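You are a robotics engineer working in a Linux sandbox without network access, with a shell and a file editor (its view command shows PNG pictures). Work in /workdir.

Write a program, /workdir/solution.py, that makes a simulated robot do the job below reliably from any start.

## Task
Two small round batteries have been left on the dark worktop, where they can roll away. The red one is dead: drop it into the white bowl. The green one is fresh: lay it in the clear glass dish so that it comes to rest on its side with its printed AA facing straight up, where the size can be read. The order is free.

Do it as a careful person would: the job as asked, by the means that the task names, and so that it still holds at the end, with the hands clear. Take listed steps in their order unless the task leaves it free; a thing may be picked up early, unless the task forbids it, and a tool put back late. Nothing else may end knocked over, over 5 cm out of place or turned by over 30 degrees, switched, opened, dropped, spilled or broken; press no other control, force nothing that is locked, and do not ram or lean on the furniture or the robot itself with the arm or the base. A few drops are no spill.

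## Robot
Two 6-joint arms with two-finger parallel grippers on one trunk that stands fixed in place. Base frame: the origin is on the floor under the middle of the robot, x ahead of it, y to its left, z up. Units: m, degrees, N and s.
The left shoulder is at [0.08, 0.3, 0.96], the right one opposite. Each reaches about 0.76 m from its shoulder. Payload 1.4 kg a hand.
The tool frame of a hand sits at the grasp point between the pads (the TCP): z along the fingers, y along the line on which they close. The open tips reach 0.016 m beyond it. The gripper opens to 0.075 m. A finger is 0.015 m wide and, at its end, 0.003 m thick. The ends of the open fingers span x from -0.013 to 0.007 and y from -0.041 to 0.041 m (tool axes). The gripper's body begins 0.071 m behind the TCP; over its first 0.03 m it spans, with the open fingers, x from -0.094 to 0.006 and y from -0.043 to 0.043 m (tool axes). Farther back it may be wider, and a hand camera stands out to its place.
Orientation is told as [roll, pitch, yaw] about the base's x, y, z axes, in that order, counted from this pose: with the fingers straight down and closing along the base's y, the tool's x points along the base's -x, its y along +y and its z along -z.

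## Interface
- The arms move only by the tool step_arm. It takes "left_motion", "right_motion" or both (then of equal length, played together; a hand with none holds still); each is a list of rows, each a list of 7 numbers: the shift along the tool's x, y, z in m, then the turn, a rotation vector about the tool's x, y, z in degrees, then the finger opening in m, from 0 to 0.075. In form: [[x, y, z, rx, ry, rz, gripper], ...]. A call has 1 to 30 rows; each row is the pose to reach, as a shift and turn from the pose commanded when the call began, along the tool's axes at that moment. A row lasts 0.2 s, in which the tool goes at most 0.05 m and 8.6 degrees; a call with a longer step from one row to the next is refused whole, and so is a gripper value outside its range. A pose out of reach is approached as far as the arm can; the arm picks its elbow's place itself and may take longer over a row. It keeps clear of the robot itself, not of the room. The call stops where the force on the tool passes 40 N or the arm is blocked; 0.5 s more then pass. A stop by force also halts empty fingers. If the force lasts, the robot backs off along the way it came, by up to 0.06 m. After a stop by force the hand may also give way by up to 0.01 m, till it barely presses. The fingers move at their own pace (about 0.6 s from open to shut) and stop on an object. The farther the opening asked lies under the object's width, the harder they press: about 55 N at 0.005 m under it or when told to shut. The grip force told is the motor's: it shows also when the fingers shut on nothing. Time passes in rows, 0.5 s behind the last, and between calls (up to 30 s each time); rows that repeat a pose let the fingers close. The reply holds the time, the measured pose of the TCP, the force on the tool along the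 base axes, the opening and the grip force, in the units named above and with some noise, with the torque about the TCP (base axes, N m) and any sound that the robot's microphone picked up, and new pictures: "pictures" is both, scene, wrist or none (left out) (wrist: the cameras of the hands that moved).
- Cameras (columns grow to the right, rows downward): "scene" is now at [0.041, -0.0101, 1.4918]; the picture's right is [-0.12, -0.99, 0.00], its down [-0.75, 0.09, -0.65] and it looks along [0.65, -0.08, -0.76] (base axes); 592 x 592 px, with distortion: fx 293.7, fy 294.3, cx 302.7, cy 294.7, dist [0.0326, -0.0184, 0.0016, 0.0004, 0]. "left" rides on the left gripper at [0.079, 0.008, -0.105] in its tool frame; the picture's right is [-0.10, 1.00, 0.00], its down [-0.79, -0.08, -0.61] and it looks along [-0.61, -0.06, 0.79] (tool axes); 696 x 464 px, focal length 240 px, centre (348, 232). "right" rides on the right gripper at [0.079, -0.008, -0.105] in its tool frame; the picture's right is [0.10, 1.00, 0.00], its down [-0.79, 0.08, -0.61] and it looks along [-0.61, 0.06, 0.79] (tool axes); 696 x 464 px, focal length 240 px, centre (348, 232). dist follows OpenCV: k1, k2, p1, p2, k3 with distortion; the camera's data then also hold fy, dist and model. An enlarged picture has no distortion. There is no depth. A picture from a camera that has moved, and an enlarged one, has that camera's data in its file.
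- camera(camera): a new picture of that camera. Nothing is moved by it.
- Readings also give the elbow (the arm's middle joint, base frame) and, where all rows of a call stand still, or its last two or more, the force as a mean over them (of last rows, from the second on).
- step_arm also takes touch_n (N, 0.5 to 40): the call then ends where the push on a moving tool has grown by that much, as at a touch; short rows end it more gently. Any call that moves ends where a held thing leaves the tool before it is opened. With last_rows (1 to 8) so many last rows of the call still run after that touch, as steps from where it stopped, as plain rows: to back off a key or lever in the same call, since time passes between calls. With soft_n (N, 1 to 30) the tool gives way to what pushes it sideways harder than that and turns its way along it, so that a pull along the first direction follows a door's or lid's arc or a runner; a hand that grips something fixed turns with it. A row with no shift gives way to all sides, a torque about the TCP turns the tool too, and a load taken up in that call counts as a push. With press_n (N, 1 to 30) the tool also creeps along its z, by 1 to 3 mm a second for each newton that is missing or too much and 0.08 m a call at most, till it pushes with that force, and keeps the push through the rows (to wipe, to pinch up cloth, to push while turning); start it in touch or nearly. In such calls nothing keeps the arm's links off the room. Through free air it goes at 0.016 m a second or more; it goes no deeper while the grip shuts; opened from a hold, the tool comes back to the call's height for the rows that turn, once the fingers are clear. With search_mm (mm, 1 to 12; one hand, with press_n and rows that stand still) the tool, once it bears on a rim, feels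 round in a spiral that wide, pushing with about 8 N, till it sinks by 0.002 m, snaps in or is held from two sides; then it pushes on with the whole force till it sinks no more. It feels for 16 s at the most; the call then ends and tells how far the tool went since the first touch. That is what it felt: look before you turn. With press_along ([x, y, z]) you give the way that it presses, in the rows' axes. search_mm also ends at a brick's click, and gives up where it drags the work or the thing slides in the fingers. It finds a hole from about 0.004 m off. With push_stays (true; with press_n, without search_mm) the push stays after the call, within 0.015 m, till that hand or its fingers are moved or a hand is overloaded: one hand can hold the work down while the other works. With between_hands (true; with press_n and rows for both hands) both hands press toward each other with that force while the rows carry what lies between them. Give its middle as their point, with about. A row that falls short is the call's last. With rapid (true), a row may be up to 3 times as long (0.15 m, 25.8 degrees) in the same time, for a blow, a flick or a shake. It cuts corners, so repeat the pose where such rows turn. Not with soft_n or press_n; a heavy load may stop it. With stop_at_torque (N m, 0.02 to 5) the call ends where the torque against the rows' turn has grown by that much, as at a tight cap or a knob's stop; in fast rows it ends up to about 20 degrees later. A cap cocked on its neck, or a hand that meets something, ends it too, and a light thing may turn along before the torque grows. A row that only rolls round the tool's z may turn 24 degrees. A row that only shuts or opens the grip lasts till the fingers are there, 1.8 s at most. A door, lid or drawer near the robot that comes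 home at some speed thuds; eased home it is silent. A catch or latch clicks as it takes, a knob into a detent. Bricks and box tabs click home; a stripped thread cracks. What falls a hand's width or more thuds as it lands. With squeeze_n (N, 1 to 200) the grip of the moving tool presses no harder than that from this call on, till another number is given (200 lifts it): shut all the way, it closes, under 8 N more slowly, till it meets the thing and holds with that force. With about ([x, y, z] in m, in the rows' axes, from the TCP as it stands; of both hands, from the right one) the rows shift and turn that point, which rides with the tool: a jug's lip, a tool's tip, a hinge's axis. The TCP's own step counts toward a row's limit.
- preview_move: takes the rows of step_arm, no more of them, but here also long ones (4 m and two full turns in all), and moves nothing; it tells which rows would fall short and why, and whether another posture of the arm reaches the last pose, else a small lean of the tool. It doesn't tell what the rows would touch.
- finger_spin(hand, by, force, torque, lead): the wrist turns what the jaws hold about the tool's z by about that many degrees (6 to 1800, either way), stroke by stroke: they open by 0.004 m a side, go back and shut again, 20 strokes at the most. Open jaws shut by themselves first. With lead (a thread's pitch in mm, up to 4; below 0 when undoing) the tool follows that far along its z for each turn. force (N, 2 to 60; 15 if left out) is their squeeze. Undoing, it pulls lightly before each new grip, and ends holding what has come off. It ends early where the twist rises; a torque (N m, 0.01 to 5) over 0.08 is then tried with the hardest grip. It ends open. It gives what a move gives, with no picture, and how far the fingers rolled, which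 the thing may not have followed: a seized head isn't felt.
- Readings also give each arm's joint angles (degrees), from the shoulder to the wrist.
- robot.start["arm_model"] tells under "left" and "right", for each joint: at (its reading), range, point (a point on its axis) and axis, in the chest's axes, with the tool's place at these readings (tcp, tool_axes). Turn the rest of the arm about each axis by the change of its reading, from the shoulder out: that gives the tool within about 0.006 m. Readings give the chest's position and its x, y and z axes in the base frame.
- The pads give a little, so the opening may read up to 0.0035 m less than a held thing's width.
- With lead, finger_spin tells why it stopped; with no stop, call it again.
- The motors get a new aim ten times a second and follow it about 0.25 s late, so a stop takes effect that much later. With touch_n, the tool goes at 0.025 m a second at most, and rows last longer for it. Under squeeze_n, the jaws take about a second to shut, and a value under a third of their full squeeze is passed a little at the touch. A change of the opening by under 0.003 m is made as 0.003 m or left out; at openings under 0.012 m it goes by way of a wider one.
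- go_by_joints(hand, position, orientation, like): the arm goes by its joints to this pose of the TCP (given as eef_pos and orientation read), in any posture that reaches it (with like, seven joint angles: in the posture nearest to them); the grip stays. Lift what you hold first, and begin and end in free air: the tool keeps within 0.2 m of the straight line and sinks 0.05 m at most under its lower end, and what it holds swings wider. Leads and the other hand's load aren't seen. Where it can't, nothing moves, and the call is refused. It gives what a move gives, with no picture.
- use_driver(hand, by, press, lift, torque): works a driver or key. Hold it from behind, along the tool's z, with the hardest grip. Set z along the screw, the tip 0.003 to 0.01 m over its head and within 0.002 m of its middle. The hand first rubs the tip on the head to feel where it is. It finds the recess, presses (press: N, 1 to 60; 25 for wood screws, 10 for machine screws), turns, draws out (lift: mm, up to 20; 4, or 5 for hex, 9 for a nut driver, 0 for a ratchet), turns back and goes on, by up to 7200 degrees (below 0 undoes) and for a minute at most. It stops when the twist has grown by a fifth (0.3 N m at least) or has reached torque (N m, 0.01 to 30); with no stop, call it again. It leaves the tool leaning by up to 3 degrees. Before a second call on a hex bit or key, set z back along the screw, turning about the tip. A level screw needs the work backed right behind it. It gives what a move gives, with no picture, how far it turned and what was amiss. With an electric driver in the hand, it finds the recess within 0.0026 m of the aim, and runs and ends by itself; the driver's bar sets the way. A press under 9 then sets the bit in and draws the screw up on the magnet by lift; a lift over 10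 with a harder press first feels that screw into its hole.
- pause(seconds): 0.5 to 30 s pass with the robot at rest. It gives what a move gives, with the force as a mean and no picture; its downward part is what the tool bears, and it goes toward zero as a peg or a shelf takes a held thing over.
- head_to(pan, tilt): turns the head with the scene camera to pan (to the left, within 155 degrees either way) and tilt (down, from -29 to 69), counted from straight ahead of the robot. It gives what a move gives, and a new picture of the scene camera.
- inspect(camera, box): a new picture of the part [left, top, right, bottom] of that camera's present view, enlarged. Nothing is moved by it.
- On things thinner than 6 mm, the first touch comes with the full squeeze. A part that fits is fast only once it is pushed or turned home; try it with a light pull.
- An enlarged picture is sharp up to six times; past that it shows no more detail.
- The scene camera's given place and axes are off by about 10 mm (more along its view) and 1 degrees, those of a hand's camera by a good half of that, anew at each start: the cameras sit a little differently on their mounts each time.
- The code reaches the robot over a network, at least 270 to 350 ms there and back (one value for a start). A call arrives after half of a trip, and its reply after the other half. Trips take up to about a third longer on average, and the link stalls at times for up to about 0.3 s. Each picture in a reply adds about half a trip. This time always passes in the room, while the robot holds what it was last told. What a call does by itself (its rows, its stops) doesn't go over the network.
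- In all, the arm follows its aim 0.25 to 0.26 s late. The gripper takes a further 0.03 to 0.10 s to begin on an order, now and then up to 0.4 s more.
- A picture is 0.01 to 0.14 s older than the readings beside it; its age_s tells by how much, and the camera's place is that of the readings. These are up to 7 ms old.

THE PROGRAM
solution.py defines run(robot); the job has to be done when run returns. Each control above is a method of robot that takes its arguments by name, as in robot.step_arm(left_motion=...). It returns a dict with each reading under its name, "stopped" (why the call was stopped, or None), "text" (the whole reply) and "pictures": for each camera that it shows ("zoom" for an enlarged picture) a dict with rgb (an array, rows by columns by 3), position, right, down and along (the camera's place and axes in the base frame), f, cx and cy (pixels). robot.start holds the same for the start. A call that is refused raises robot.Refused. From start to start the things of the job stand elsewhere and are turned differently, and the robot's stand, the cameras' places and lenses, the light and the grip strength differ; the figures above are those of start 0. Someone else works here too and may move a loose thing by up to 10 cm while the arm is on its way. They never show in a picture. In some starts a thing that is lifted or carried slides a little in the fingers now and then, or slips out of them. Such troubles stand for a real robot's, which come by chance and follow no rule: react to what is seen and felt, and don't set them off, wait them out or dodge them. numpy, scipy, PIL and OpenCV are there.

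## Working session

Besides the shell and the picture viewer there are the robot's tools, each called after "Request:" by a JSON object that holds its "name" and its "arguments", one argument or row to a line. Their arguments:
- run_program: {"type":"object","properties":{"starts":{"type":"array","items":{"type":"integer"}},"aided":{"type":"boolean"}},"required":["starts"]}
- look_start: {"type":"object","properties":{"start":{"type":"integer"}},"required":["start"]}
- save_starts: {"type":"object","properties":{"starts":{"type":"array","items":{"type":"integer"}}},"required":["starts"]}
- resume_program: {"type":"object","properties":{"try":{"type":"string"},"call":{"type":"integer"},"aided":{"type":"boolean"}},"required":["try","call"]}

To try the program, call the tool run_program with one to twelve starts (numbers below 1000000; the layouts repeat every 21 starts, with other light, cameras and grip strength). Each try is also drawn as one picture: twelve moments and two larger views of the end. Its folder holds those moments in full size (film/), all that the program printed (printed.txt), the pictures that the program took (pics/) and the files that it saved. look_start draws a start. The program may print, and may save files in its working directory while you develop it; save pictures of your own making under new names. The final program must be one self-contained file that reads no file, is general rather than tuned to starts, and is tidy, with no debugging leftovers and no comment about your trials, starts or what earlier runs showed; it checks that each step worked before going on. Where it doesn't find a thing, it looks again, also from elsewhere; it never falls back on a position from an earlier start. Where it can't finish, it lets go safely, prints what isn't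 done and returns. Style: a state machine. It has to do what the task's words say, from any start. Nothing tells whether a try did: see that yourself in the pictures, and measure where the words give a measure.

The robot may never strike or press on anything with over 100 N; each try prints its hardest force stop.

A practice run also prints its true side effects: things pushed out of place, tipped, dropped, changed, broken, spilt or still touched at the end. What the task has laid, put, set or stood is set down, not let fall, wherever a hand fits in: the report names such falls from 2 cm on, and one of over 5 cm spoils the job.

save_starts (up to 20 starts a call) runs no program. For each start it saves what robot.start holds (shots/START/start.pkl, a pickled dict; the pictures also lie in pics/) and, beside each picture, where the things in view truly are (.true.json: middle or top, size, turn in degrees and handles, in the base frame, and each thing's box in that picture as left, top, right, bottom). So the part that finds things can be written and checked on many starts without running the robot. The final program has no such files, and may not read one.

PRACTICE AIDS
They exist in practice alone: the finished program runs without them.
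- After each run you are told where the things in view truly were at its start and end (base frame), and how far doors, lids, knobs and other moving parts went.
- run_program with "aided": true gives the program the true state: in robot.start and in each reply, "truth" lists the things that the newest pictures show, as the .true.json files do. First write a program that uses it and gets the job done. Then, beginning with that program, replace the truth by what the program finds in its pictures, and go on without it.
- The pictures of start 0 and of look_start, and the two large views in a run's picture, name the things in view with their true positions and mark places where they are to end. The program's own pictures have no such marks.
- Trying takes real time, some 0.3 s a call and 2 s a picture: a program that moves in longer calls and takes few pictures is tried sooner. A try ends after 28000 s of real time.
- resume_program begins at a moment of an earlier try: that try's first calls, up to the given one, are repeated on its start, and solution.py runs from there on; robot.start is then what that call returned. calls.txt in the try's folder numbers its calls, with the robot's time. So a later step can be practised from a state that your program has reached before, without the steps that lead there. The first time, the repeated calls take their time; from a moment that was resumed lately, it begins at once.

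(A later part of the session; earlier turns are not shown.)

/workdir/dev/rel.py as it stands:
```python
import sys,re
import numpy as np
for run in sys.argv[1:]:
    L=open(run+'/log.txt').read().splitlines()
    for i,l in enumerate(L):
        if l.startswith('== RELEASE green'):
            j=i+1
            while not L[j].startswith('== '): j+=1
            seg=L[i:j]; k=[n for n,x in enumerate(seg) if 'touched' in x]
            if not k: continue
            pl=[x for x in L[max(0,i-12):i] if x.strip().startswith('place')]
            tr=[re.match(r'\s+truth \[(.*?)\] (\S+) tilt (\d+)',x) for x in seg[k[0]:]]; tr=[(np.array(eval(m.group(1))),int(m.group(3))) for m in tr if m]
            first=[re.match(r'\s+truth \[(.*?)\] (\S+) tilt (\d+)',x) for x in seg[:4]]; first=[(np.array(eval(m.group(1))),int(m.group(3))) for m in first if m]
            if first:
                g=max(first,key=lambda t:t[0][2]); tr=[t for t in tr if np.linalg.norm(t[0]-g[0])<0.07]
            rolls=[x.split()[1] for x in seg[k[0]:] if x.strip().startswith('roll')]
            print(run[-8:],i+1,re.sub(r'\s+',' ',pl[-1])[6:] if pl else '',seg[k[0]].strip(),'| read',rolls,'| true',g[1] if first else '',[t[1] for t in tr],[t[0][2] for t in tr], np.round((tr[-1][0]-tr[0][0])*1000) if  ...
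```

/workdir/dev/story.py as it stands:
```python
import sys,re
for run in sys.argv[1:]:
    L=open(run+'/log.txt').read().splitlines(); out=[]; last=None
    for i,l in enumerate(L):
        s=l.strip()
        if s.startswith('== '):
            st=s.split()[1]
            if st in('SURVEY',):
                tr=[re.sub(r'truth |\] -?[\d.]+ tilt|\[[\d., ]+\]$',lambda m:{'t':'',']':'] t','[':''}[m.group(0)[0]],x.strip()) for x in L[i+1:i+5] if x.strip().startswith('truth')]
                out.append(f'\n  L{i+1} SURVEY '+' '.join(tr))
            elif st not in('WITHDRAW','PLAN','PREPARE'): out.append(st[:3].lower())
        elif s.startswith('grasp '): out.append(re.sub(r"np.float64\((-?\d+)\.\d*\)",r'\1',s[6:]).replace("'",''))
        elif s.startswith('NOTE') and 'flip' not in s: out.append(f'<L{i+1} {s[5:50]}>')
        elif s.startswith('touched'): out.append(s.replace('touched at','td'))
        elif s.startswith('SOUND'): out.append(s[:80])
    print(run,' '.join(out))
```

Request:
{"name": "run_program", "arguments": {
  "starts": [111,112,113,114,115,116,117,118],
  "aided": true
}}

```text
start 111: the program ran to its end; ended at 568 s after 292 calls; force stops 0; side effects: none; picture: runs/014_start111/film.png
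truly, at the start (base frame, m): aa battery middle [0.474, -0.017, 0.912], turned 111.0 degrees; glass dish top [0.425, -0.242, 0.91], turned -66.0 degrees; aa battery middle [0.576, 0.039, 0.912], turned -120.0 degrees; bowl top [0.468, 0.178, 0.912], turned -60.0 degrees; white breakfast bowl middle [0.468, 0.178, 0.936], turned -60.0 degrees; red onion middle [0.447, -0.667, 0.963], turned -50.0 degrees; coffee tally sheet middle [0.51, -0.475, 0.905], its own corners [[0.371, -0.375, 0.905], [0.379, -0.585, 0.905], [0.649, -0.575, 0.905], [0.641, -0.365, 0.906]], 100% lying open; glass dish middle [0.425, -0.242, 0.928], turned -66.0 degrees; red onion middle [0.414, -0.712, 0.947], turned 155.0 degrees; pen middle [0.528, -0.449, 0.909], turned -165.0 degrees; red onion middle [0.413, -0.759, 0.986], turned -152.0 degrees; red onion middle [0.475, -0.708, 0.938], turned -7.0 degrees; yellow onion middle [0.514, -0.669, 0.946], turned -81.0 degrees; red onion middle [0.476, -0.744, 0.985], turned 141.0 degrees; yellow onion middle [0.392, -0.79, 0.939], turned -176.0 degrees; red onion middle [0.448, -0.759, 0.937], turned -118.0 degrees
truly, at the end (base frame, m): aa battery middle [0.446, -0.245, 0.917], turned -90.0 degrees; glass dish top [0.425, -0.242, 0.91], turned -65.0 degrees; aa battery middle [0.473, 0.168, 0.919], turned -108.0 degrees; bowl top [0.468, 0.178, 0.912], turned -64.0 degrees; red onion middle [0.447, -0.667, 0.963], turned -50.0 degrees; red onion middle [0.414, -0.712, 0.947], turned 155.0 degrees; coffee tally sheet middle [0.51, -0.475, 0.905], its own corners [[0.371, -0.375, 0.905], [0.379, -0.585, 0.905], [0.649, -0.575, 0.905], [0.641, -0.365, 0.906]], 100% lying open; red onion middle [0.413, -0.759, 0.986], turned -152.0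 degrees; glass dish middle [0.425, -0.242, 0.928], turned -65.0 degrees; pen middle [0.528, -0.449, 0.909], turned -165.0 degrees; red onion middle [0.475, -0.708, 0.938], turned -7.0 degrees; yellow onion middle [0.514, -0.669, 0.946], turned -81.0 degrees; red onion middle [0.476, -0.744, 0.985], turned 141.0 degrees; white breakfast bowl middle [0.468, 0.178, 0.936], turned -64.0 degrees; oven temperature dial middle [0.319, 0.63, 0.805], turned to -0.0 degrees (shut 0.0, open 260.0); yellow onion middle [0.392, -0.79, 0.939], turned -176.0 degrees
truly, parts that move: oven temperature dial turns from 0 (shut) to 260 (open) degrees: -0 at the start, -0 to -0 on the way, -0 at the end; pod chamber lid turns from 0 (shut) to 85 (open) degrees: -0 at the start, -0 to -0 on the way, -0 at the end; small cup key slides from 0 (shut) to 3 (open) mm: -0 at the start, -0 to -0 on the way, -0 at the end; cutlery drawer slides from 0 (shut) to 440 (open) mm: 0 at the start, 0 to 0 on the way, 0 at the end
calls 292 plans 9 done True True roll -3.4 []

start 112: the program ran to its end; ended at 412 s after 225 calls; force stops 0; side effects: none; picture: runs/014_start112/film.png
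truly, at the start (base frame, m): aa battery middle [0.443, 0.059, 0.912], turned -74.0 degrees; glass dish top [0.449, -0.135, 0.91], turned 30.0 degrees; aa battery middle [0.553, 0.098, 0.912], turned -38.0 degrees; bowl top [0.467, 0.279, 0.912], turned 97.0 degrees; white breakfast bowl middle [0.467, 0.279, 0.936], turned 97.0 degrees; glass dish middle [0.449, -0.135, 0.928], turned 30.0 degrees; coffee tally sheet middle [0.56, -0.425, 0.905], its own corners [[0.421, -0.325, 0.905], [0.429, -0.535, 0.905], [0.699, -0.525, 0.905], [0.691, -0.315, 0.906]], 100% lying open; pen middle [0.578, -0.399, 0.909], turned -165.0 degrees; red onion middle [0.497, -0.617, 0.963], turned -50.0 degrees; cutlery drawer middle [0.618, 0.035, 0.792], slid to 0.0 (shut 0.0, open 0.44); red onion middle [0.464, -0.662, 0.947], turned 155.0 degrees; yellow onion middle [0.564, -0.619, 0.946], turned -81.0 degrees; red onion middle [0.525, -0.658, 0.938], turned -7.0 degrees; drip grid middle [0.723, -0.225, 0.925], turned -90.0 degrees; snack bar middle [0.445, -0.62, 0.629], turned -88.0 degrees; mild coffee pod middle [0.667, -0.062, 0.922], turned 176.0 degrees
truly, at the end (base frame, m): aa battery middle [0.429, -0.135, 0.917], turned -95.0 degrees; glass dish top [0.449, -0.135, 0.91], turned 30.0 degrees; aa battery middle [0.463, 0.272, 0.919], turned -2.0 degrees; bowl top [0.467, 0.279, 0.912], turned 98.0 degrees; red onion middle [0.497, -0.617, 0.963], turned -50.0 degrees; white breakfast bowl middle [0.467, 0.279, 0.936], turned 98.0 degrees; red onion middle [0.464, -0.662, 0.947], turned 155.0 degrees; red onion middle [0.463, -0.709, 0.986], turned -152.0 degrees; coffee tally sheet middle [0.56, -0.425, 0.905], its own corners [[0.421, -0.325, 0.905], [0.429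, -0.535, 0.905], [0.699, -0.525, 0.905], [0.691, -0.315, 0.906]], 100% lying open; red onion middle [0.525, -0.658, 0.938], turned -7.0 degrees; red onion middle [0.526, -0.694, 0.985], turned 141.0 degrees; yellow onion middle [0.564, -0.619, 0.946], turned -81.0 degrees; yellow onion middle [0.442, -0.74, 0.939], turned -176.0 degrees; pen middle [0.578, -0.399, 0.909], turned -165.0 degrees; red onion middle [0.498, -0.709, 0.937], turned -118.0 degrees; oven temperature dial middle [0.369, 0.68, 0.805], turned to -0.0 degrees (shut 0.0, open 260.0)
truly, parts that move: cutlery drawer slides from 0 (shut) to 440 (open) mm: 0 at the start, 0 to 0 on the way, 0 at the end; pod chamber lid turns from 0 (shut) to 85 (open) degrees: -0 at the start, -0 to -0 on the way, -0 at the end; large cup key slides from 0 (shut) to 3 (open) mm: -0 at the start, -0 to -0 on the way, -0 at the end; oven temperature dial turns from 0 (shut) to 260 (open) degrees: -0 at the start, -0 to -0 on the way, -0 at the end; pan drawer slides from 0 (shut) to 440 (open) mm: 0 at the start, 0 to 0 on the way, 0 at the end
calls 225 plans 6 done True True roll 2.1 ['loose [-5.3 -0.2  7.9]', 'loose [-5.9 -0.3  6.6]', 'loose [-6.1 -0.4  8.7]', 'loose [-3.8 -0.4  9.6]']

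start 113: the program ran to its end; ended at 410 s after 218 calls; force stops 0; side effects: none; picture: runs/014_start113/film.png
truly, at the start (base frame, m): aa battery middle [0.545, 0.012, 0.912], turned 155.0 degrees; glass dish top [0.431, -0.216, 0.91], turned -25.0 degrees; aa battery middle [0.471, -0.004, 0.912], turned 130.0 degrees; bowl top [0.391, 0.125, 0.912], turned 96.0 degrees; white breakfast bowl middle [0.391, 0.125, 0.936], turned 96.0 degrees; coffee tally sheet middle [0.51, -0.525, 0.905], its own corners [[0.371, -0.425, 0.905], [0.379, -0.635, 0.905], [0.649, -0.625, 0.905], [0.641, -0.415, 0.906]], 100% lying open; pen middle [0.528, -0.499, 0.909], turned -165.0 degrees; red onion middle [0.447, -0.717, 0.963], turned -50.0 degrees; glass dish middle [0.431, -0.216, 0.928], turned -25.0 degrees; red onion middle [0.414, -0.762, 0.947], turned 155.0 degrees; oven temperature dial middle [0.319, 0.58, 0.805], turned to -0.0 degrees (shut 0.0, open 260.0); yellow onion middle [0.514, -0.719, 0.946], turned -81.0 degrees; red onion middle [0.413, -0.809, 0.986], turned -152.0 degrees; red onion middle [0.475, -0.758, 0.938], turned -7.0 degrees; red onion middle [0.476, -0.794, 0.985], turned 141.0 degrees; red onion middle [0.448, -0.809, 0.937], turned -118.0 degrees
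truly, at the end (base frame, m): aa battery middle [0.444, -0.214, 0.917], turned 104.0 degrees; glass dish top [0.431, -0.216, 0.91], turned -25.0 degrees; aa battery middle [0.39, 0.125, 0.919], turned 149.0 degrees; bowl top [0.391, 0.125, 0.912], turned 96.0 degrees; coffee tally sheet middle [0.51, -0.525, 0.905], its own corners [[0.371, -0.425, 0.905], [0.379, -0.635, 0.905], [0.649, -0.625, 0.905], [0.641, -0.415, 0.906]], 100% lying open; oven temperature dial middle [0.319, 0.58, 0.805], turned to -0.0 degrees (shut 0.0, open 260.0); red onion middle [0.447, -0.717, 0.963], turned -50.0 degrees; pen middle [0.528, -0.499, 0.909], turned -165.0 degrees; glass dish middle [0.431, -0.216, 0.928], turned -25.0 degrees; red onion middle [0.414, -0.762, 0.947], turned 155.0 degrees; red onion middle [0.413, -0.809, 0.986], turned -152.0 degrees; white breakfast bowl middle [0.391, 0.125, 0.936], turned 96.0 degrees; yellow onion middle [0.514, -0.719, 0.946], turned -81.0 degrees; red onion middle [0.475, -0.758, 0.938], turned -7.0 degrees; red onion middle [0.476, -0.794, 0.985], turned 141.0 degrees; yellow onion middle [0.392, -0.84, 0.939], turned -176.0 degrees
truly, parts that move: oven temperature dial turns from 0 (shut) to 260 (open) degrees: -0 at the start, -0 to -0 on the way, -0 at the end; pod chamber lid turns from 0 (shut) to 85 (open) degrees: -0 at the start, -0 to -0 on the way, -0 at the end; small cup key slides from 0 (shut) to 3 (open) mm: -0 at the start, -0 to -0 on the way, -0 at the end; cutlery drawer slides from 0 (shut) to 440 (open) mm: 0 at the start, 0 to 0 on the way, 0 at the end
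calls 218 plans 8 done True True roll 5.5 ['FAIL red grasp 1036', 'loose [ 5.7  0.4 10.9]', 'loose [3.1 0.3 7.3]']

start 114: the program ran to its end; ended at 236 s after 125 calls; force stops 0; side effects: none; picture: runs/014_start114/film.png
truly, at the start (base frame, m): aa battery middle [0.463, 0.005, 0.912], turned -35.0 degrees; glass dish top [0.483, -0.25, 0.91], turned 150.0 degrees; aa battery middle [0.586, -0.009, 0.912], turned 119.0 degrees; bowl top [0.483, 0.195, 0.912], turned 145.0 degrees; glass dish middle [0.483, -0.25, 0.928], turned 150.0 degrees; white breakfast bowl middle [0.483, 0.195, 0.936], turned 145.0 degrees; oven temperature dial middle [0.369, 0.63, 0.805], turned to -0.0 degrees (shut 0.0, open 260.0); coffee tally sheet middle [0.56, -0.475, 0.905], its own corners [[0.421, -0.375, 0.905], [0.429, -0.585, 0.905], [0.699, -0.575, 0.905], [0.691, -0.365, 0.906]], 100% lying open; pen middle [0.578, -0.449, 0.909], turned -165.0 degrees; mild coffee pod middle [0.667, -0.112, 0.922], turned 176.0 degrees; cutlery drawer middle [0.618, -0.015, 0.792], slid to 0.0 (shut 0.0, open 0.44); mild coffee pod middle [0.666, -0.057, 0.922], turned 178.0 degrees; drip grid middle [0.723, -0.275, 0.925], turned -90.0 degrees; long coffee pod middle [0.724, -0.112, 0.922], turned 178.0 degrees
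truly, at the end (base frame, m): aa battery middle [0.464, -0.249, 0.917], turned -91.0 degrees; glass dish top [0.483, -0.251, 0.91], turned 150.0 degrees; aa battery middle [0.484, 0.196, 0.919], turned 166.0 degrees; bowl top [0.483, 0.195, 0.912], turned 145.0 degrees; red onion middle [0.497, -0.667, 0.963], turned -50.0 degrees; red onion middle [0.464, -0.712, 0.947], turned 155.0 degrees; coffee tally sheet middle [0.56, -0.475, 0.905], its own corners [[0.421, -0.375, 0.905], [0.429, -0.585, 0.905], [0.699, -0.575, 0.905], [0.691, -0.365, 0.906]], 100% lying open; glass dish middle [0.483, -0.251, 0.928], turned 150.0 degrees; red onion middle [0.463, -0.759, 0.986], turned -152.0 degrees; pen middle [0.578, -0.449, 0.909], turned -165.0 degrees; oven temperature dial middle [0.369, 0.63, 0.805], turned to -0.0 degrees (shut 0.0, open 260.0); red onion middle [0.525, -0.708, 0.938], turned -7.0 degrees; yellow onion middle [0.564, -0.669, 0.946], turned -81.0 degrees; white breakfast bowl middle [0.483, 0.195, 0.936], turned 145.0 degrees; red onion middle [0.526, -0.744, 0.985], turned 141.0 degrees; yellow onion middle [0.442, -0.79, 0.939], turned -176.0 degrees
truly, parts that move: oven temperature dial turns from 0 (shut) to 260 (open) degrees: -0 at the start, -0 to -0 on the way, -0 at the end; cutlery drawer slides from 0 (shut) to 440 (open) mm: 0 at the start, 0 to 0 on the way, 0 at the end; pod chamber lid turns from 0 (shut) to 85 (open) degrees: -0 at the start, -0 to -0 on the way, -0 at the end; small cup key slides from 0 (shut) to 3 (open) mm: -0 at the start, -0 to -0 on the way, -0 at the end; pan drawer slides from 0 (shut) to 440 (open) mm: 0 at the start, 0 to 0 on the way, 0 at the end
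calls 125 plans 4 done True True roll 2.3 []

start 115: the program ran to its end; ended at 375 s after 193 calls; force stops 0; side effects: none; picture: runs/014_start115/film.png
truly, at the start (base frame, m): aa battery middle [0.508, 0.073, 0.912], turned -75.0 degrees; glass dish top [0.4, -0.182, 0.91], turned 41.0 degrees; aa battery middle [0.363, 0.184, 0.912], turned 178.0 degrees; bowl top [0.484, 0.265, 0.912], turned 82.0 degrees; white breakfast bowl middle [0.484, 0.265, 0.936], turned 82.0 degrees; red onion middle [0.447, -0.617, 0.963], turned -50.0 degrees; red onion middle [0.414, -0.662, 0.947], turned 155.0 degrees; coffee tally sheet middle [0.51, -0.425, 0.905], its own corners [[0.371, -0.325, 0.905], [0.379, -0.535, 0.905], [0.649, -0.525, 0.905], [0.641, -0.315, 0.906]], 100% lying open; red onion middle [0.413, -0.709, 0.986], turned -152.0 degrees; pen middle [0.528, -0.399, 0.909], turned -165.0 degrees; red onion middle [0.475, -0.658, 0.938], turned -7.0 degrees; yellow onion middle [0.514, -0.619, 0.946], turned -81.0 degrees; glass dish middle [0.4, -0.182, 0.928], turned 41.0 degrees; yellow onion middle [0.392, -0.74, 0.939], turned -176.0 degrees; red onion middle [0.476, -0.694, 0.985], turned 141.0 degrees; red onion middle [0.448, -0.709, 0.937], turned -118.0 degrees
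truly, at the end (base frame, m): aa battery middle [0.393, -0.169, 0.917], turned -90.0 degrees; glass dish top [0.4, -0.182, 0.91], turned 41.0 degrees; aa battery middle [0.479, 0.261, 0.919], turned 178.0 degrees; bowl top [0.484, 0.265, 0.912], turned 82.0 degrees; red onion middle [0.447, -0.617, 0.963], turned -50.0 degrees; red onion middle [0.414, -0.662, 0.947], turned 155.0 degrees; coffee tally sheet middle [0.51, -0.425, 0.905], its own corners [[0.371, -0.325, 0.905], [0.379, -0.535, 0.905], [0.649, -0.525, 0.905], [0.641, -0.315, 0.906]], 100% lying open; pen middle [0.528, -0.399, 0.909], turned -165.0 degrees; glass dish middle [0.4, -0.182, 0.928], turned 41.0 degrees; white breakfast bowl middle [0.484, 0.265, 0.936], turned 82.0 degrees; yellow onion middle [0.514, -0.619, 0.946], turned -81.0 degrees; red onion middle [0.475, -0.658, 0.938], turned -7.0 degrees; red onion middle [0.476, -0.694, 0.985], turned 141.0 degrees; oven temperature dial middle [0.319, 0.68, 0.805], turned to -0.0 degrees (shut 0.0, open 260.0); yellow onion middle [0.392, -0.74, 0.939], turned -176.0 degrees; red onion middle [0.448, -0.709, 0.937], turned -118.0 degrees
truly, parts that move: pod chamber lid turns from 0 (shut) to 85 (open) degrees: -0 at the start, -0 to -0 on the way, -0 at the end; large cup key slides from 0 (shut) to 3 (open) mm: -0 at the start, -0 to -0 on the way, -0 at the end; oven temperature dial turns from 0 (shut) to 260 (open) degrees: -0 at the start, -0 to -0 on the way, -0 at the end; small cup key slides from 0 (shut) to 3 (open) mm: -0 at the start, -0 to -0 on the way, -0 at the end; cutlery drawer slides from 0 (shut) to 440 (open) mm: 0 at the start, 0 to 0 on the way, 0 at the end
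calls 193 plans 8 done True True roll 1.9 ['STOP stopped in row 7 (left hand): the held thing left the tool; the commanded pose is now the measured one []', 'LOST in carry', 'FAIL green grasp 1032', 'loose [ 2.6 -0.5  5.3]']

start 116: the program ran to its end; ended at 643 s after 353 calls; force stops 0; side effects: none; picture: runs/014_start116/film.png
truly, at the start (base frame, m): aa battery middle [0.521, 0.112, 0.912], turned 157.0 degrees; glass dish top [0.383, -0.165, 0.91], turned -161.0 degrees; aa battery middle [0.545, 0.17, 0.912], turned -49.0 degrees; bowl top [0.372, 0.228, 0.912], turned 150.0 degrees; white breakfast bowl middle [0.372, 0.228, 0.936], turned 150.0 degrees; red onion middle [0.447, -0.617, 0.963], turned -50.0 degrees; red onion middle [0.414, -0.662, 0.947], turned 155.0 degrees; red onion middle [0.413, -0.709, 0.986], turned -152.0 degrees; coffee tally sheet middle [0.51, -0.425, 0.905], its own corners [[0.371, -0.325, 0.905], [0.379, -0.535, 0.905], [0.649, -0.525, 0.905], [0.641, -0.315, 0.906]], 100% lying open; red onion middle [0.475, -0.658, 0.938], turned -7.0 degrees; pen middle [0.528, -0.399, 0.909], turned -165.0 degrees; yellow onion middle [0.514, -0.619, 0.946], turned -81.0 degrees; yellow onion middle [0.392, -0.74, 0.939], turned -176.0 degrees; red onion middle [0.476, -0.694, 0.985], turned 141.0 degrees; red onion middle [0.448, -0.709, 0.937], turned -118.0 degrees; glass dish middle [0.383, -0.165, 0.928], turned -161.0 degrees
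truly, at the end (base frame, m): aa battery middle [0.402, -0.187, 0.917], turned 29.0 degrees; glass dish top [0.383, -0.165, 0.91], turned -161.0 degrees; aa battery middle [0.372, 0.23, 0.919], turned -14.0 degrees; bowl top [0.372, 0.228, 0.912], turned 150.0 degrees; red onion middle [0.447, -0.617, 0.963], turned -50.0 degrees; red onion middle [0.414, -0.662, 0.947], turned 155.0 degrees; white breakfast bowl middle [0.372, 0.228, 0.936], turned 150.0 degrees; red onion middle [0.413, -0.709, 0.986], turned -152.0 degrees; coffee tally sheet middle [0.51, -0.425, 0.905], its own corners [[0.371, -0.325, 0.905], [0.379, -0.535, 0.905], [0.649, -0.525, 0.905], [0.641, -0.315, 0.906]], 100% lying open; pen middle [0.528, -0.399, 0.909], turned -165.0 degrees; yellow onion middle [0.514, -0.619, 0.946], turned -81.0 degrees; red onion middle [0.475, -0.658, 0.938], turned -7.0 degrees; red onion middle [0.476, -0.694, 0.985], turned 141.0 degrees; yellow onion middle [0.392, -0.74, 0.939], turned -176.0 degrees; red onion middle [0.448, -0.709, 0.937], turned -118.0 degrees; glass dish middle [0.383, -0.165, 0.928], turned -161.0 degrees
truly, parts that move: pod chamber lid turns from 0 (shut) to 85 (open) degrees: -0 at the start, -0 to -0 on the way, -0 at the end; oven temperature dial turns from 0 (shut) to 260 (open) degrees: -0 at the start, -0 to -0 on the way, -0 at the end; large cup key slides from 0 (shut) to 3 (open) mm: -0 at the start, -0 to -0 on the way, -0 at the end; small cup key slides from 0 (shut) to 3 (open) mm: -0 at the start, -0 to -0 on the way, -0 at the end; cutlery drawer slides from 0 (shut) to 440 (open) mm: 0 at the start, 0 to 0 on the way, 0 at the end
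calls 353 plans 9 done True True roll 7.6 ['STOP stopped in row 9 (left hand): the held thing left the tool; the commanded pose is now the measured one []', 'LOST in carry', 'loose [-3.7 -0.8  9.4]', 'loose [-10.7  -1.   14.3]']

start 117: the program ran to its end; ended at 261 s after 142 calls; force stops 0; side effects: none; picture: runs/014_start117/film.png
truly, at the start (base frame, m): aa battery middle [0.469, 0.098, 0.912], turned 15.0 degrees; glass dish top [0.488, -0.306, 0.91], turned -58.0 degrees; aa battery middle [0.476, -0.018, 0.912], turned -145.0 degrees; bowl top [0.47, 0.221, 0.912], turned 28.0 degrees; white breakfast bowl middle [0.47, 0.221, 0.936], turned 28.0 degrees; coffee tally sheet middle [0.51, -0.475, 0.905], its own corners [[0.371, -0.375, 0.905], [0.379, -0.585, 0.905], [0.649, -0.575, 0.905], [0.641, -0.365, 0.906]], 100% lying open; red onion middle [0.447, -0.667, 0.963], turned -50.0 degrees; glass dish middle [0.488, -0.306, 0.928], turned -58.0 degrees; red onion middle [0.414, -0.712, 0.947], turned 155.0 degrees; pen middle [0.528, -0.449, 0.909], turned -165.0 degrees; red onion middle [0.413, -0.759, 0.986], turned -152.0 degrees; red onion middle [0.475, -0.708, 0.938], turned -7.0 degrees; yellow onion middle [0.514, -0.669, 0.946], turned -81.0 degrees; red onion middle [0.476, -0.744, 0.985], turned 141.0 degrees; yellow onion middle [0.392, -0.79, 0.939], turned -176.0 degrees; red onion middle [0.448, -0.759, 0.937], turned -118.0 degrees
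truly, at the end (base frame, m): aa battery middle [0.488, -0.303, 0.917], turned 87.0 degrees; glass dish top [0.488, -0.31, 0.91], turned -58.0 degrees; aa battery middle [0.461, 0.223, 0.919], turned -105.0 degrees; bowl top [0.47, 0.221, 0.912], turned 28.0 degrees; red onion middle [0.447, -0.667, 0.963], turned -50.0 degrees; coffee tally sheet middle [0.51, -0.475, 0.905], its own corners [[0.371, -0.375, 0.905], [0.379, -0.585, 0.905], [0.649, -0.575, 0.905], [0.641, -0.365, 0.906]], 100% lying open; glass dish middle [0.488, -0.31, 0.928], turned -58.0 degrees; pen middle [0.528, -0.449, 0.909], turned -165.0 degrees; red onion middle [0.414, -0.712, 0.947], turned 155.0 degrees; oven temperature dial middle [0.319, 0.63, 0.805], turned to -0.0 degrees (shut 0.0, open 260.0); yellow onion middle [0.514, -0.669, 0.946], turned -81.0 degrees; red onion middle [0.475, -0.708, 0.938], turned -7.0 degrees; red onion middle [0.476, -0.744, 0.985], turned 141.0 degrees; white breakfast bowl middle [0.47, 0.221, 0.936], turned 28.0 degrees; red onion middle [0.448, -0.759, 0.937], turned -118.0 degrees; yellow onion middle [0.392, -0.79, 0.939], turned -176.0 degrees
truly, parts that move: oven temperature dial turns from 0 (shut) to 260 (open) degrees: -0 at the start, -0 to -0 on the way, -0 at the end; pod chamber lid turns from 0 (shut) to 85 (open) degrees: -0 at the start, -0 to -0 on the way, -0 at the end; small cup key slides from 0 (shut) to 3 (open) mm: -0 at the start, -0 to -0 on the way, -0 at the end; cutlery drawer slides from 0 (shut) to 440 (open) mm: 0 at the start, 0 to 0 on the way, 0 at the end; large cup key slides from 0 (shut) to 3 (open) mm: -0 at the start, -0 to -0 on the way, -0 at the end
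calls 142 plans 4 done True True roll 8.3 []

start 118: the program ran to its end; ended at 855 s after 464 calls; force stops 0; side effects: none; picture: runs/014_start118/film.png
truly, at the start (base frame, m): aa battery middle [0.561, 0.032, 0.912], turned -107.0 degrees; glass dish top [0.381, -0.219, 0.91], turned 135.0 degrees; aa battery middle [0.514, -0.022, 0.912], turned -20.0 degrees; bowl top [0.435, 0.271, 0.912], turned -33.0 degrees; white breakfast bowl middle [0.435, 0.271, 0.936], turned -33.0 degrees; glass dish middle [0.381, -0.219, 0.928], turned 135.0 degrees; coffee tally sheet middle [0.51, -0.475, 0.905], its own corners [[0.371, -0.375, 0.905], [0.379, -0.585, 0.905], [0.649, -0.575, 0.905], [0.641, -0.365, 0.906]], 100% lying open; red onion middle [0.447, -0.667, 0.963], turned -50.0 degrees; pen middle [0.528, -0.449, 0.909], turned -165.0 degrees; red onion middle [0.414, -0.712, 0.947], turned 155.0 degrees; red onion middle [0.413, -0.759, 0.986], turned -152.0 degrees; yellow onion middle [0.514, -0.669, 0.946], turned -81.0 degrees; red onion middle [0.475, -0.708, 0.938], turned -7.0 degrees; red onion middle [0.476, -0.744, 0.985], turned 141.0 degrees; yellow onion middle [0.392, -0.79, 0.939], turned -176.0 degrees; red onion middle [0.448, -0.759, 0.937], turned -118.0 degrees
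truly, at the end (base frame, m): aa battery middle [0.384, -0.209, 0.917], turned -76.0 degrees; glass dish top [0.382, -0.222, 0.91], turned 135.0 degrees; aa battery middle [0.431, 0.272, 0.919], turned 0.0 degrees; bowl top [0.435, 0.271, 0.912], turned -33.0 degrees; coffee tally sheet middle [0.51, -0.475, 0.905], its own corners [[0.371, -0.375, 0.905], [0.379, -0.585, 0.905], [0.649, -0.575, 0.905], [0.641, -0.365, 0.906]], 100% lying open; red onion middle [0.447, -0.667, 0.963], turned -50.0 degrees; glass dish middle [0.382, -0.222, 0.928], turned 135.0 degrees; white breakfast bowl middle [0.435, 0.271, 0.936], turned -33.0 degrees; pen middle [0.528, -0.449, 0.909], turned -165.0 degrees; red onion middle [0.414, -0.712, 0.947], turned 155.0 degrees; oven temperature dial middle [0.319, 0.63, 0.805], turned to -0.0 degrees (shut 0.0, open 260.0); yellow onion middle [0.514, -0.669, 0.946], turned -81.0 degrees; red onion middle [0.476, -0.744, 0.985], turned 141.0 degrees; red onion middle [0.448, -0.759, 0.937], turned -118.0 degrees; yellow onion middle [0.392, -0.79, 0.939], turned -176.0 degrees; red onion middle [0.54, -0.739, 0.986], turned -103.0 degrees
truly, parts that move: oven temperature dial turns from 0 (shut) to 260 (open) degrees: -0 at the start, -0 to -0 on the way, -0 at the end; pod chamber lid turns from 0 (shut) to 85 (open) degrees: -0 at the start, -0 to -0 on the way, -0 at the end; small cup key slides from 0 (shut) to 3 (open) mm: -0 at the start, -0 to -0 on the way, -0 at the end; cutlery drawer slides from 0 (shut) to 440 (open) mm: 0 at the start, 0 to 0 on the way, 0 at the end
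calls 464 plans 11 done True True roll 7.2 ['loose [-8.8 -0.6 12.8]', 'loose [-7.3 -0.4  9. ]', 'loose [-8.9 -0.1 11. ]', 'loose [-7.2 -0.4 11.9]', 'loose [-9.3 -0.6  9.5]', 'loose [-9.3 -0.6  9.5]', 'loose [-4.4 -0.4  9.4]', 'loose [-8.1 -1.1 21.7]', 'loose [-8.1 -1.1 21.7]']
```

```bash
cd /workdir; python3 dev/story.py runs/014_*; python3 dev/rel.py runs/014_*
```

```text
runs/014_start111 
  L16 SURVEY [0.474, -0.017, 0.912] t 0  [0.576, 0.039, 0.912] t 0  (left, 90, 36, 0.068) 10.79 16 app 
  L54 SURVEY [0.474, -0.017, 0.912] t 0  [0.576, 0.039, 0.912] t 0  (left, 90, 36, 0.068) 10.78 17 app gra car rel 
  L147 SURVEY [0.474, -0.017, 0.912] t 0  [0.473, 0.168, 0.919] t 19  (right, -90, 23, 0.068) 1.63 30 app 
  L188 SURVEY [0.474, -0.017, 0.912] t 0  [0.473, 0.168, 0.919] t 19  (right, -90, 15, 0.068) 1.41 29 app gra car rel td -1.5 2 
  L330 SURVEY [0.397, -0.052, 0.912] t 13  [0.473, 0.168, 0.919] t 19  (right, -90, 2, 0.068) 0.3 29 app gra car rel td -3.0 2 
  L452 SURVEY [0.436, -0.244, 0.917] t 86  [0.473, 0.168, 0.919] t 19  (right, -90, 30, 0.068) 1.69 29 app gra car rel td 4.1 2 
  L585 SURVEY [0.423, -0.256, 0.917] t 92  [0.473, 0.168, 0.919] t 19  (right, 180, 15, 0.036) 2.22 29 app gra car rel td -0.5 2 
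  L737 SURVEY [0.409, -0.005, 0.912] t 90  [0.473, 0.168, 0.919] t 19  (right, 90, -15, 0.068) 0.95 29 app gra car rel td -2.3 2 
  L887 SURVEY [0.446, -0.245, 0.917] t 46  [0.473, 0.168, 0.919] t 19  fin
runs/014_start112 
  L16 SURVEY [0.443, 0.059, 0.912] t 0  [0.553, 0.098, 0.912] t 0  (left, 10, 23, 0.036) 0.63 20 app gra car <L91 loose [-5.3 -0.2  7.9]> rel td -2.9 2 
  L117 SURVEY [0.443, 0.059, 0.912] t 0  [0.559, 0.095, 0.912] t 13  (left, 0, 25, 0.036) 0.43 20 app gra car <L193 loose [-5.9 -0.3  6.6]> rel td -3.8 2 
  L219 SURVEY [0.443, 0.059, 0.912] t 0  [0.561, 0.094, 0.912] t 39  (left, 0, 25, 0.036) 0.43 21 app gra car <L295 loose [-6.1 -0.4  8.7]> rel td -4.2 2 
  L322 SURVEY [0.443, 0.059, 0.912] t 0  [0.562, 0.091, 0.912] t 39  (left, 0, 25, 0.036) 0.43 19 app gra car <L415 loose [-3.8 -0.4  9.6]> rel 
  L429 SURVEY [0.443, 0.059, 0.912] t 0  [0.463, 0.272, 0.919] t 44  (right, 90, 43, 0.068) 0.6 30 app gra car rel td -4.4 2 
  L554 SURVEY [0.429, -0.135, 0.917] t 39  [0.463, 0.272, 0.919] t 44  fin
runs/014_start113 
  L16 SURVEY [0.545, 0.012, 0.912] t 0  [0.471, -0.004, 0.912] t 0  (right, -90, 23, 0.068) 0.88 21 app 
  L56 SURVEY [0.545, 0.012, 0.912] t 0  [0.471, -0.004, 0.912] t 0  (right, -90, 15, 0.068) 0.41 26 app gra <L99 FAIL red grasp 1036> 
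  L107 SURVEY [0.545, 0.012, 0.912] t 0  [0.495, 0.056, 0.912] t 146  (left, 180, 23, 0.036) 11.92 26 app 
  L146 SURVEY [0.545, 0.012, 0.912] t 0  [0.495, 0.056, 0.912] t 146  (left, 170, 15, 0.036) 0.62 28 app gra car rel 
  L251 SURVEY [0.545, 0.012, 0.912] t 0  [0.39, 0.125, 0.919] t 142  (right, -90, 33, 0.068) 2.9 37 app gra car rel td -0.2 2 
  L392 SURVEY [0.435, -0.044, 0.912] t 13  [0.39, 0.125, 0.919] t 142  (right, -90, 7, 0.068) 0.44 37 app gra car <L492 loose [ 5.7  0.4 10.9]> rel td -2.4 2 
  L537 SURVEY [0.458, -0.221, 0.917] t 66  [0.39, 0.125, 0.919] t 142  (right, -90, 33, 0.068) 0.53 37 app gra car <L626 loose [3.1 0.3 7.3]> rel td 4.5 2 
  L666 SURVEY [0.444, -0.214, 0.917] t 39  [0.39, 0.125, 0.919] t 142  fin
runs/014_start114 
  L16 SURVEY [0.463, 0.005, 0.912] t 0  [0.586, -0.009, 0.912] t 0  (left, 200, 36, 0.036) 3.43 22 app gra car rel 
  L124 SURVEY [0.463, 0.005, 0.912] t 0  [0.484, 0.196, 0.919] t 13  (right, 90, 43, 0.068) 0.53 32 app gra car rel td 3.2 2 
  L254 SURVEY [0.48, -0.248, 0.917] t 23  [0.484, 0.196, 0.919] t 13  (right, 90, 25, 0.068) 0.45 31 app gra car rel td 4.3 2 
  L369 SURVEY [0.464, -0.249, 0.917] t 39  [0.484, 0.196, 0.919] t 13  fin
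runs/014_start115 
  L16 SURVEY [0.508, 0.073, 0.912] t 0  [0.363, 0.184, 0.912] t 0  (left, 180, 15, 0.036) 0.4 25 app 
  L55 SURVEY [0.508, 0.073, 0.912] t 0  [0.363, 0.184, 0.912] t 0  (left, 180, 15, 0.036) 0.4 25 app gra car <L134 STOP stopped in row 7 (left hand): the held t> <L138 LOST in carry> 
  L147 SURVEY [0.508, 0.073, 0.912] t 0  [0.347, 0.22, 0.912] t 73  (left, 180, 15, 0.036) 0.39 27 app gra car rel 
  L234 SURVEY [0.508, 0.073, 0.912] t 0  [0.479, 0.261, 0.919] t 77  (right, 90, 43, 0.068) 0.55 36 app 
  L275 SURVEY [0.508, 0.073, 0.912] t 0  [0.479, 0.261, 0.919] t 77  (right, 90, 43, 0.068) 0.56 37 app gra <L316 FAIL green grasp 1032> 
  L324 SURVEY [0.508, 0.073, 0.912] t 0  [0.479, 0.261, 0.919] t 77  (left, 90, 23, 0.068) 1.44 38 app gra car <L412 loose [ 2.6 -0.5  5.3]> rel td 4.7 2 
  L455 SURVEY [0.411, 0.074, 0.912] t 13  [0.479, 0.261, 0.919] t 77  (right, 90, 38, 0.068) 0.28 34 app gra car rel td -9.0 2 
  L612 SURVEY [0.393, -0.169, 0.917] t 39  [0.479, 0.261, 0.919] t 77  fin
runs/014_start116 
  L16 SURVEY [0.521, 0.112, 0.912] t 0  [0.545, 0.17, 0.912] t 0  (left, 90, 23, 0.068) 0.5 31 app gra car <L81 STOP stopped in row 9 (left hand): the held t> <L85 LOST in carry> 
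  L93 SURVEY [0.521, 0.112, 0.912] t 0  [0.486, 0.184, 0.912] t 13  (left, 10, 7, 0.036) 0.63 34 app gra car <L167 loose [-3.7 -0.8  9.4]> rel td -7.7 2 
  L192 SURVEY [0.521, 0.112, 0.912] t 0  [0.486, 0.184, 0.912] t 13  (left, 0, 5, 0.036) 0.44 30 app gra car <L266 loose [-10.7  -1.   14.3]> rel td -12.3 2 
  L294 SURVEY [0.521, 0.112, 0.912] t 0  [0.487, 0.185, 0.912] t 13  (left, 0, 5, 0.036) 0.51 30 app gra car rel 
  L390 SURVEY [0.521, 0.112, 0.912] t 0  [0.372, 0.23, 0.919] t 7  (right, -90, 43, 0.068) 2.92 44 app gra car rel td 0.8 2 
  L531 SURVEY [0.422, 0.055, 0.912] t 47  [0.372, 0.23, 0.919] t 7  (left, -90, -2, 0.068) 4.17 44 app gra car rel td 5.0 2 
  L658 SURVEY [0.423, 0.048, 0.912] t 25  [0.372, 0.23, 0.919] t 7  (left, -90, -5, 0.068) 2.16 45 app gra car rel td 3.7 2 
  L795 SURVEY [0.418, 0.048, 0.912] t 13  [0.372, 0.23, 0.919] t 7  (left, -90, 5, 0.068) 0.33 45 app gra car rel td 5.3 5 
  L945 SURVEY [0.402, -0.187, 0.917] t 38  [0.372, 0.23, 0.919] t 7  fin
runs/014_start117 
  L16 SURVEY [0.469, 0.098, 0.912] t 0  [0.476, -0.018, 0.912] t 0  (left, 90, 20, 0.068) 0.45 33 app gra car rel 
  L125 SURVEY [0.469, 0.098, 0.912] t 0  [0.461, 0.223, 0.919] t 5  (left, -90, 2, 0.068) 2.0 42 app gra car rel td -0.5 2 
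  L267 SURVEY [0.418, -0.084, 0.912] t 11  [0.461, 0.223, 0.919] t 5  (right, -90, 0, 0.068) 0.43 42 app gra car rel td 2.7 2 
  L416 SURVEY [0.488, -0.303, 0.917] t 39  [0.461, 0.223, 0.919] t 5  fin
runs/014_start118 
  L16 SURVEY [0.561, 0.032, 0.912] t 0  [0.514, -0.022, 0.912] t 0  (left, 0, 30, 0.036) 0.49 34 app gra car <L97 loose [-8.8 -0.6 12.8]> rel td -10.3 2 
  L130 SURVEY [0.561, 0.032, 0.912] t 0  [0.524, -0.022, 0.912] t 58  (left, 0, 28, 0.036) 1.01 34 app gra car <L206 loose [-7.3 -0.4  9. ]> rel td -8.4 2 
  L234 SURVEY [0.561, 0.032, 0.912] t 0  [0.532, -0.025, 0.912] t 64  (left, -10, 41, 0.036) 1.44 34 app gra car <L310 loose [-8.9 -0.1 11. ]> rel td -6.9 2 
  L343 SURVEY [0.561, 0.032, 0.912] t 0  [0.542, -0.033, 0.912] t 64  (left, 10, 33, 0.036) 1.39 35 app gra car <L419 loose [-7.2 -0.4 11.9]> rel td -9.3 2 
  L447 SURVEY [0.561, 0.032, 0.912] t 0  [0.545, -0.036, 0.912] t 64  (left, 0, 36, 0.036) 1.23 34 app gra car <L531 loose [-9.3 -0.6  9.5]> <L539 loose [-9.3 -0.6  9.5]> rel td -9.1 2 
  L574 SURVEY [0.561, 0.032, 0.912] t 0  [0.507, 0.081, 0.912] t 83  (left, 0, 15, 0.036) 0.46 35 app gra car <L654 loose [-4.4 -0.4  9.4]> rel td -5.7 2 
  L682 SURVEY [0.561, 0.032, 0.912] t 0  [0.511, 0.079, 0.912] t 87  (left, 0, 15, 0.036) 0.46 36 app gra car <L769 loose [-8.1 -1.1 21.7]> <L779 loose [-8.1 -1.1 21.7]> rel 
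  L795 SURVEY [0.561, 0.032, 0.912] t 0  [0.431, 0.272, 0.919] t 88  (left, 90, 33, 0.068) 1.42 42 app gra car rel td 3.1 2 
  L932 SURVEY [0.51, 0.033, 0.912] t 8  [0.431, 0.272, 0.919] t 88  (right, 90, 38, 0.068) 0.45 41 app gra car rel td -5.0 2 
  L1088 SURVEY [0.384, -0.209, 0.917] t 39  [0.431, 0.272, 0.919] t 88  (right, 90, 25, 0.068) 6.58 43 app fin
start111 287  [ 0.42 -0.04 0.912] [30. 36.] 1.4 roll 30.9 touched at -1.5 2 | read ['30.3', '30.4'] | true 21 [20, 13] [np.float64(0.913), np.float64(0.912)] [ 0.  0. -1.]
start111 412  [ 0.462 -0.228 0.917] [ 0. 33.4] 0.22 roll 4.3 touched at -3.0 2 | read ['3.1', '-38.7'] | true 46 [44, 86] [np.float64(0.918), np.float64(0.917)] [-5.  0. -1.]
start111 549  [ 0.434 -0.245 0.917] [60. -7.7] 0.85 roll 0.2 touched at 4.1 2 | read ['-0.1', '-45.8'] | true 44 [47, 92] [np.float64(0.918), np.float64(0.917)] [-3. -5. -1.]
start111 692  [0.42 0. 0.912] [30. 18.] 1.99 roll -48.7 touched at -0.5 2 | read ['-50.7', '-51.1'] | true 89 [90, 90] [np.float64(0.912), np.float64(0.912)] [-1. -1.  0.]
start111 847  [ 0.462 -0.228 0.917] [ 0. 36.] 0.32 roll 1.6 touched at -2.3 2 | read [] | true 39 [36, 46] [np.float64(0.918), np.float64(0.917)] [ 1.  1. -1.]
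start112 510  [ 0.428 -0.136 0.917] [0. 2.6] 0.27 roll 0.3 touched at -4.4 2 | read ['1.3', '3.5'] | true 40 [40, 39] [np.float64(0.917), np.float64(0.917)] [-1.  0.  0.]
start113 346  [ 0.46 -0.04 0.912] [ 0. 43.7] 2.03 roll 35.3 touched at -0.2 2 | read ['32.9', '32.8'] | true 11 [15, 13] [np.float64(0.914), np.float64(0.912)] [ 0.  1. -2.]
start113 494  [ 0.478 -0.208 0.917] [ 0. 36.] 0.26 roll 5.2 touched at -2.4 2 | read ['4.2', '-18.6'] | true 42 [44, 66] [np.float64(0.917), np.float64(0.917)] [-3.  0.  0.]
start113 628  [ 0.458 -0.208 0.917] [15. 12.9] 0.08 roll 4.8 touched at 4.5 2 | read ['11.0', '10.0'] | true 43 [38, 39] [np.float64(0.917), np.float64(0.917)] [0. 0. 0.]
start114 218  [ 0.472 -0.244 0.917] [ 0. 10.3] 0.11 roll 7.8 touched at 3.2 2 | read ['7.0', '17.6'] | true 32 [33, 23] [np.float64(0.917), np.float64(0.917)] [-1. -1.  0.]
start114 334  [ 0.452 -0.246 0.917] [0. 2.6] 0.26 roll 1.8 touched at 4.3 2 | read ['1.0', '0.9'] | true 38 [39, 39] [np.float64(0.917), np.float64(0.917)] [0. 0. 0.]
start115 414  [0.42 0.08 0.912] [15. 2.6] 1.43 roll 30.4 touched at 4.7 2 | read ['31.2', '28.1'] | true 11 [10, 13] [np.float64(0.913), np.float64(0.912)] [ 0.  0. -1.]
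start115 567  [ 0.402 -0.18 0.917] [ 0. 10.3] 0.11 roll 5.8 touched at -9.0 2 | read ['6.2', '6.1'] | true 39 [39, 39] [np.float64(0.918), np.float64(0.917)] [ 0. -1. -1.]
start116 489  [0.42 0.04 0.912] [45. 33.4] 2.62 roll 56.3 touched at 0.8 2 | read ['54.4', '54.4'] | true 8 [5, 47] [np.float64(0.912), np.float64(0.912)] [4. 4. 0.]
start116 617  [0.42 0.04 0.912] [45. 43.7] 3.82 roll 81.7 touched at 5.0 2 | read ['80.3', '80.2'] | true 7 [7, 25] [np.float64(0.912), np.float64(0.912)] [3. 3. 0.]
start116 753  [0.42 0.04 0.912] [-30. 25.7] 1.51 roll 30.2 touched at 3.7 2 | read ['29.4', '36.3'] | true 17 [19, 13] [np.float64(0.912), np.float64(0.912)] [0. 1. 0.]
start116 906  [ 0.398 -0.187 0.917] [-60. 36.] 0.24 roll 3.8 touched at 5.3 5 | read [] | true 42 [46, 38] [np.float64(0.918), np.float64(0.917)] [ 0. -1. -1.]
start117 226  [ 0.42 -0.08 0.912] [-30. 20.6] 1.49 roll 30.7 touched at -0.5 2 | read ['30.4', '43.5'] | true 7 [8, 11] [np.float64(0.914), np.float64(0.912)] [-1.  0. -2.]
start117 378  [ 0.484 -0.3 0.917] [ 0. 25.7] 0.18 roll 7.5 touched at 2.7 2 | read ['5.2', '8.9'] | true 39 [41, 39] [np.float64(0.919), np.float64(0.917)] [ 0. -3. -2.]
start118 891  [0.5 0.04 0.912] [ 0. 23.1] 1.35 roll 30.2 touched at 3.1 2 | read ['31.9', '31.9'] | true 10 [8, 8] [np.float64(0.915), np.float64(0.912)] [ 0. -1. -3.]
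start118 1042  [ 0.38 -0.212 0.917] [15. 12.9] 0.02 roll 5.2 touched at -5.0 2 | read ['6.8', '6.6'] | true 40 [38, 39] [np.float64(0.918), np.float64(0.917)] [ 1. -3. -1.]
```

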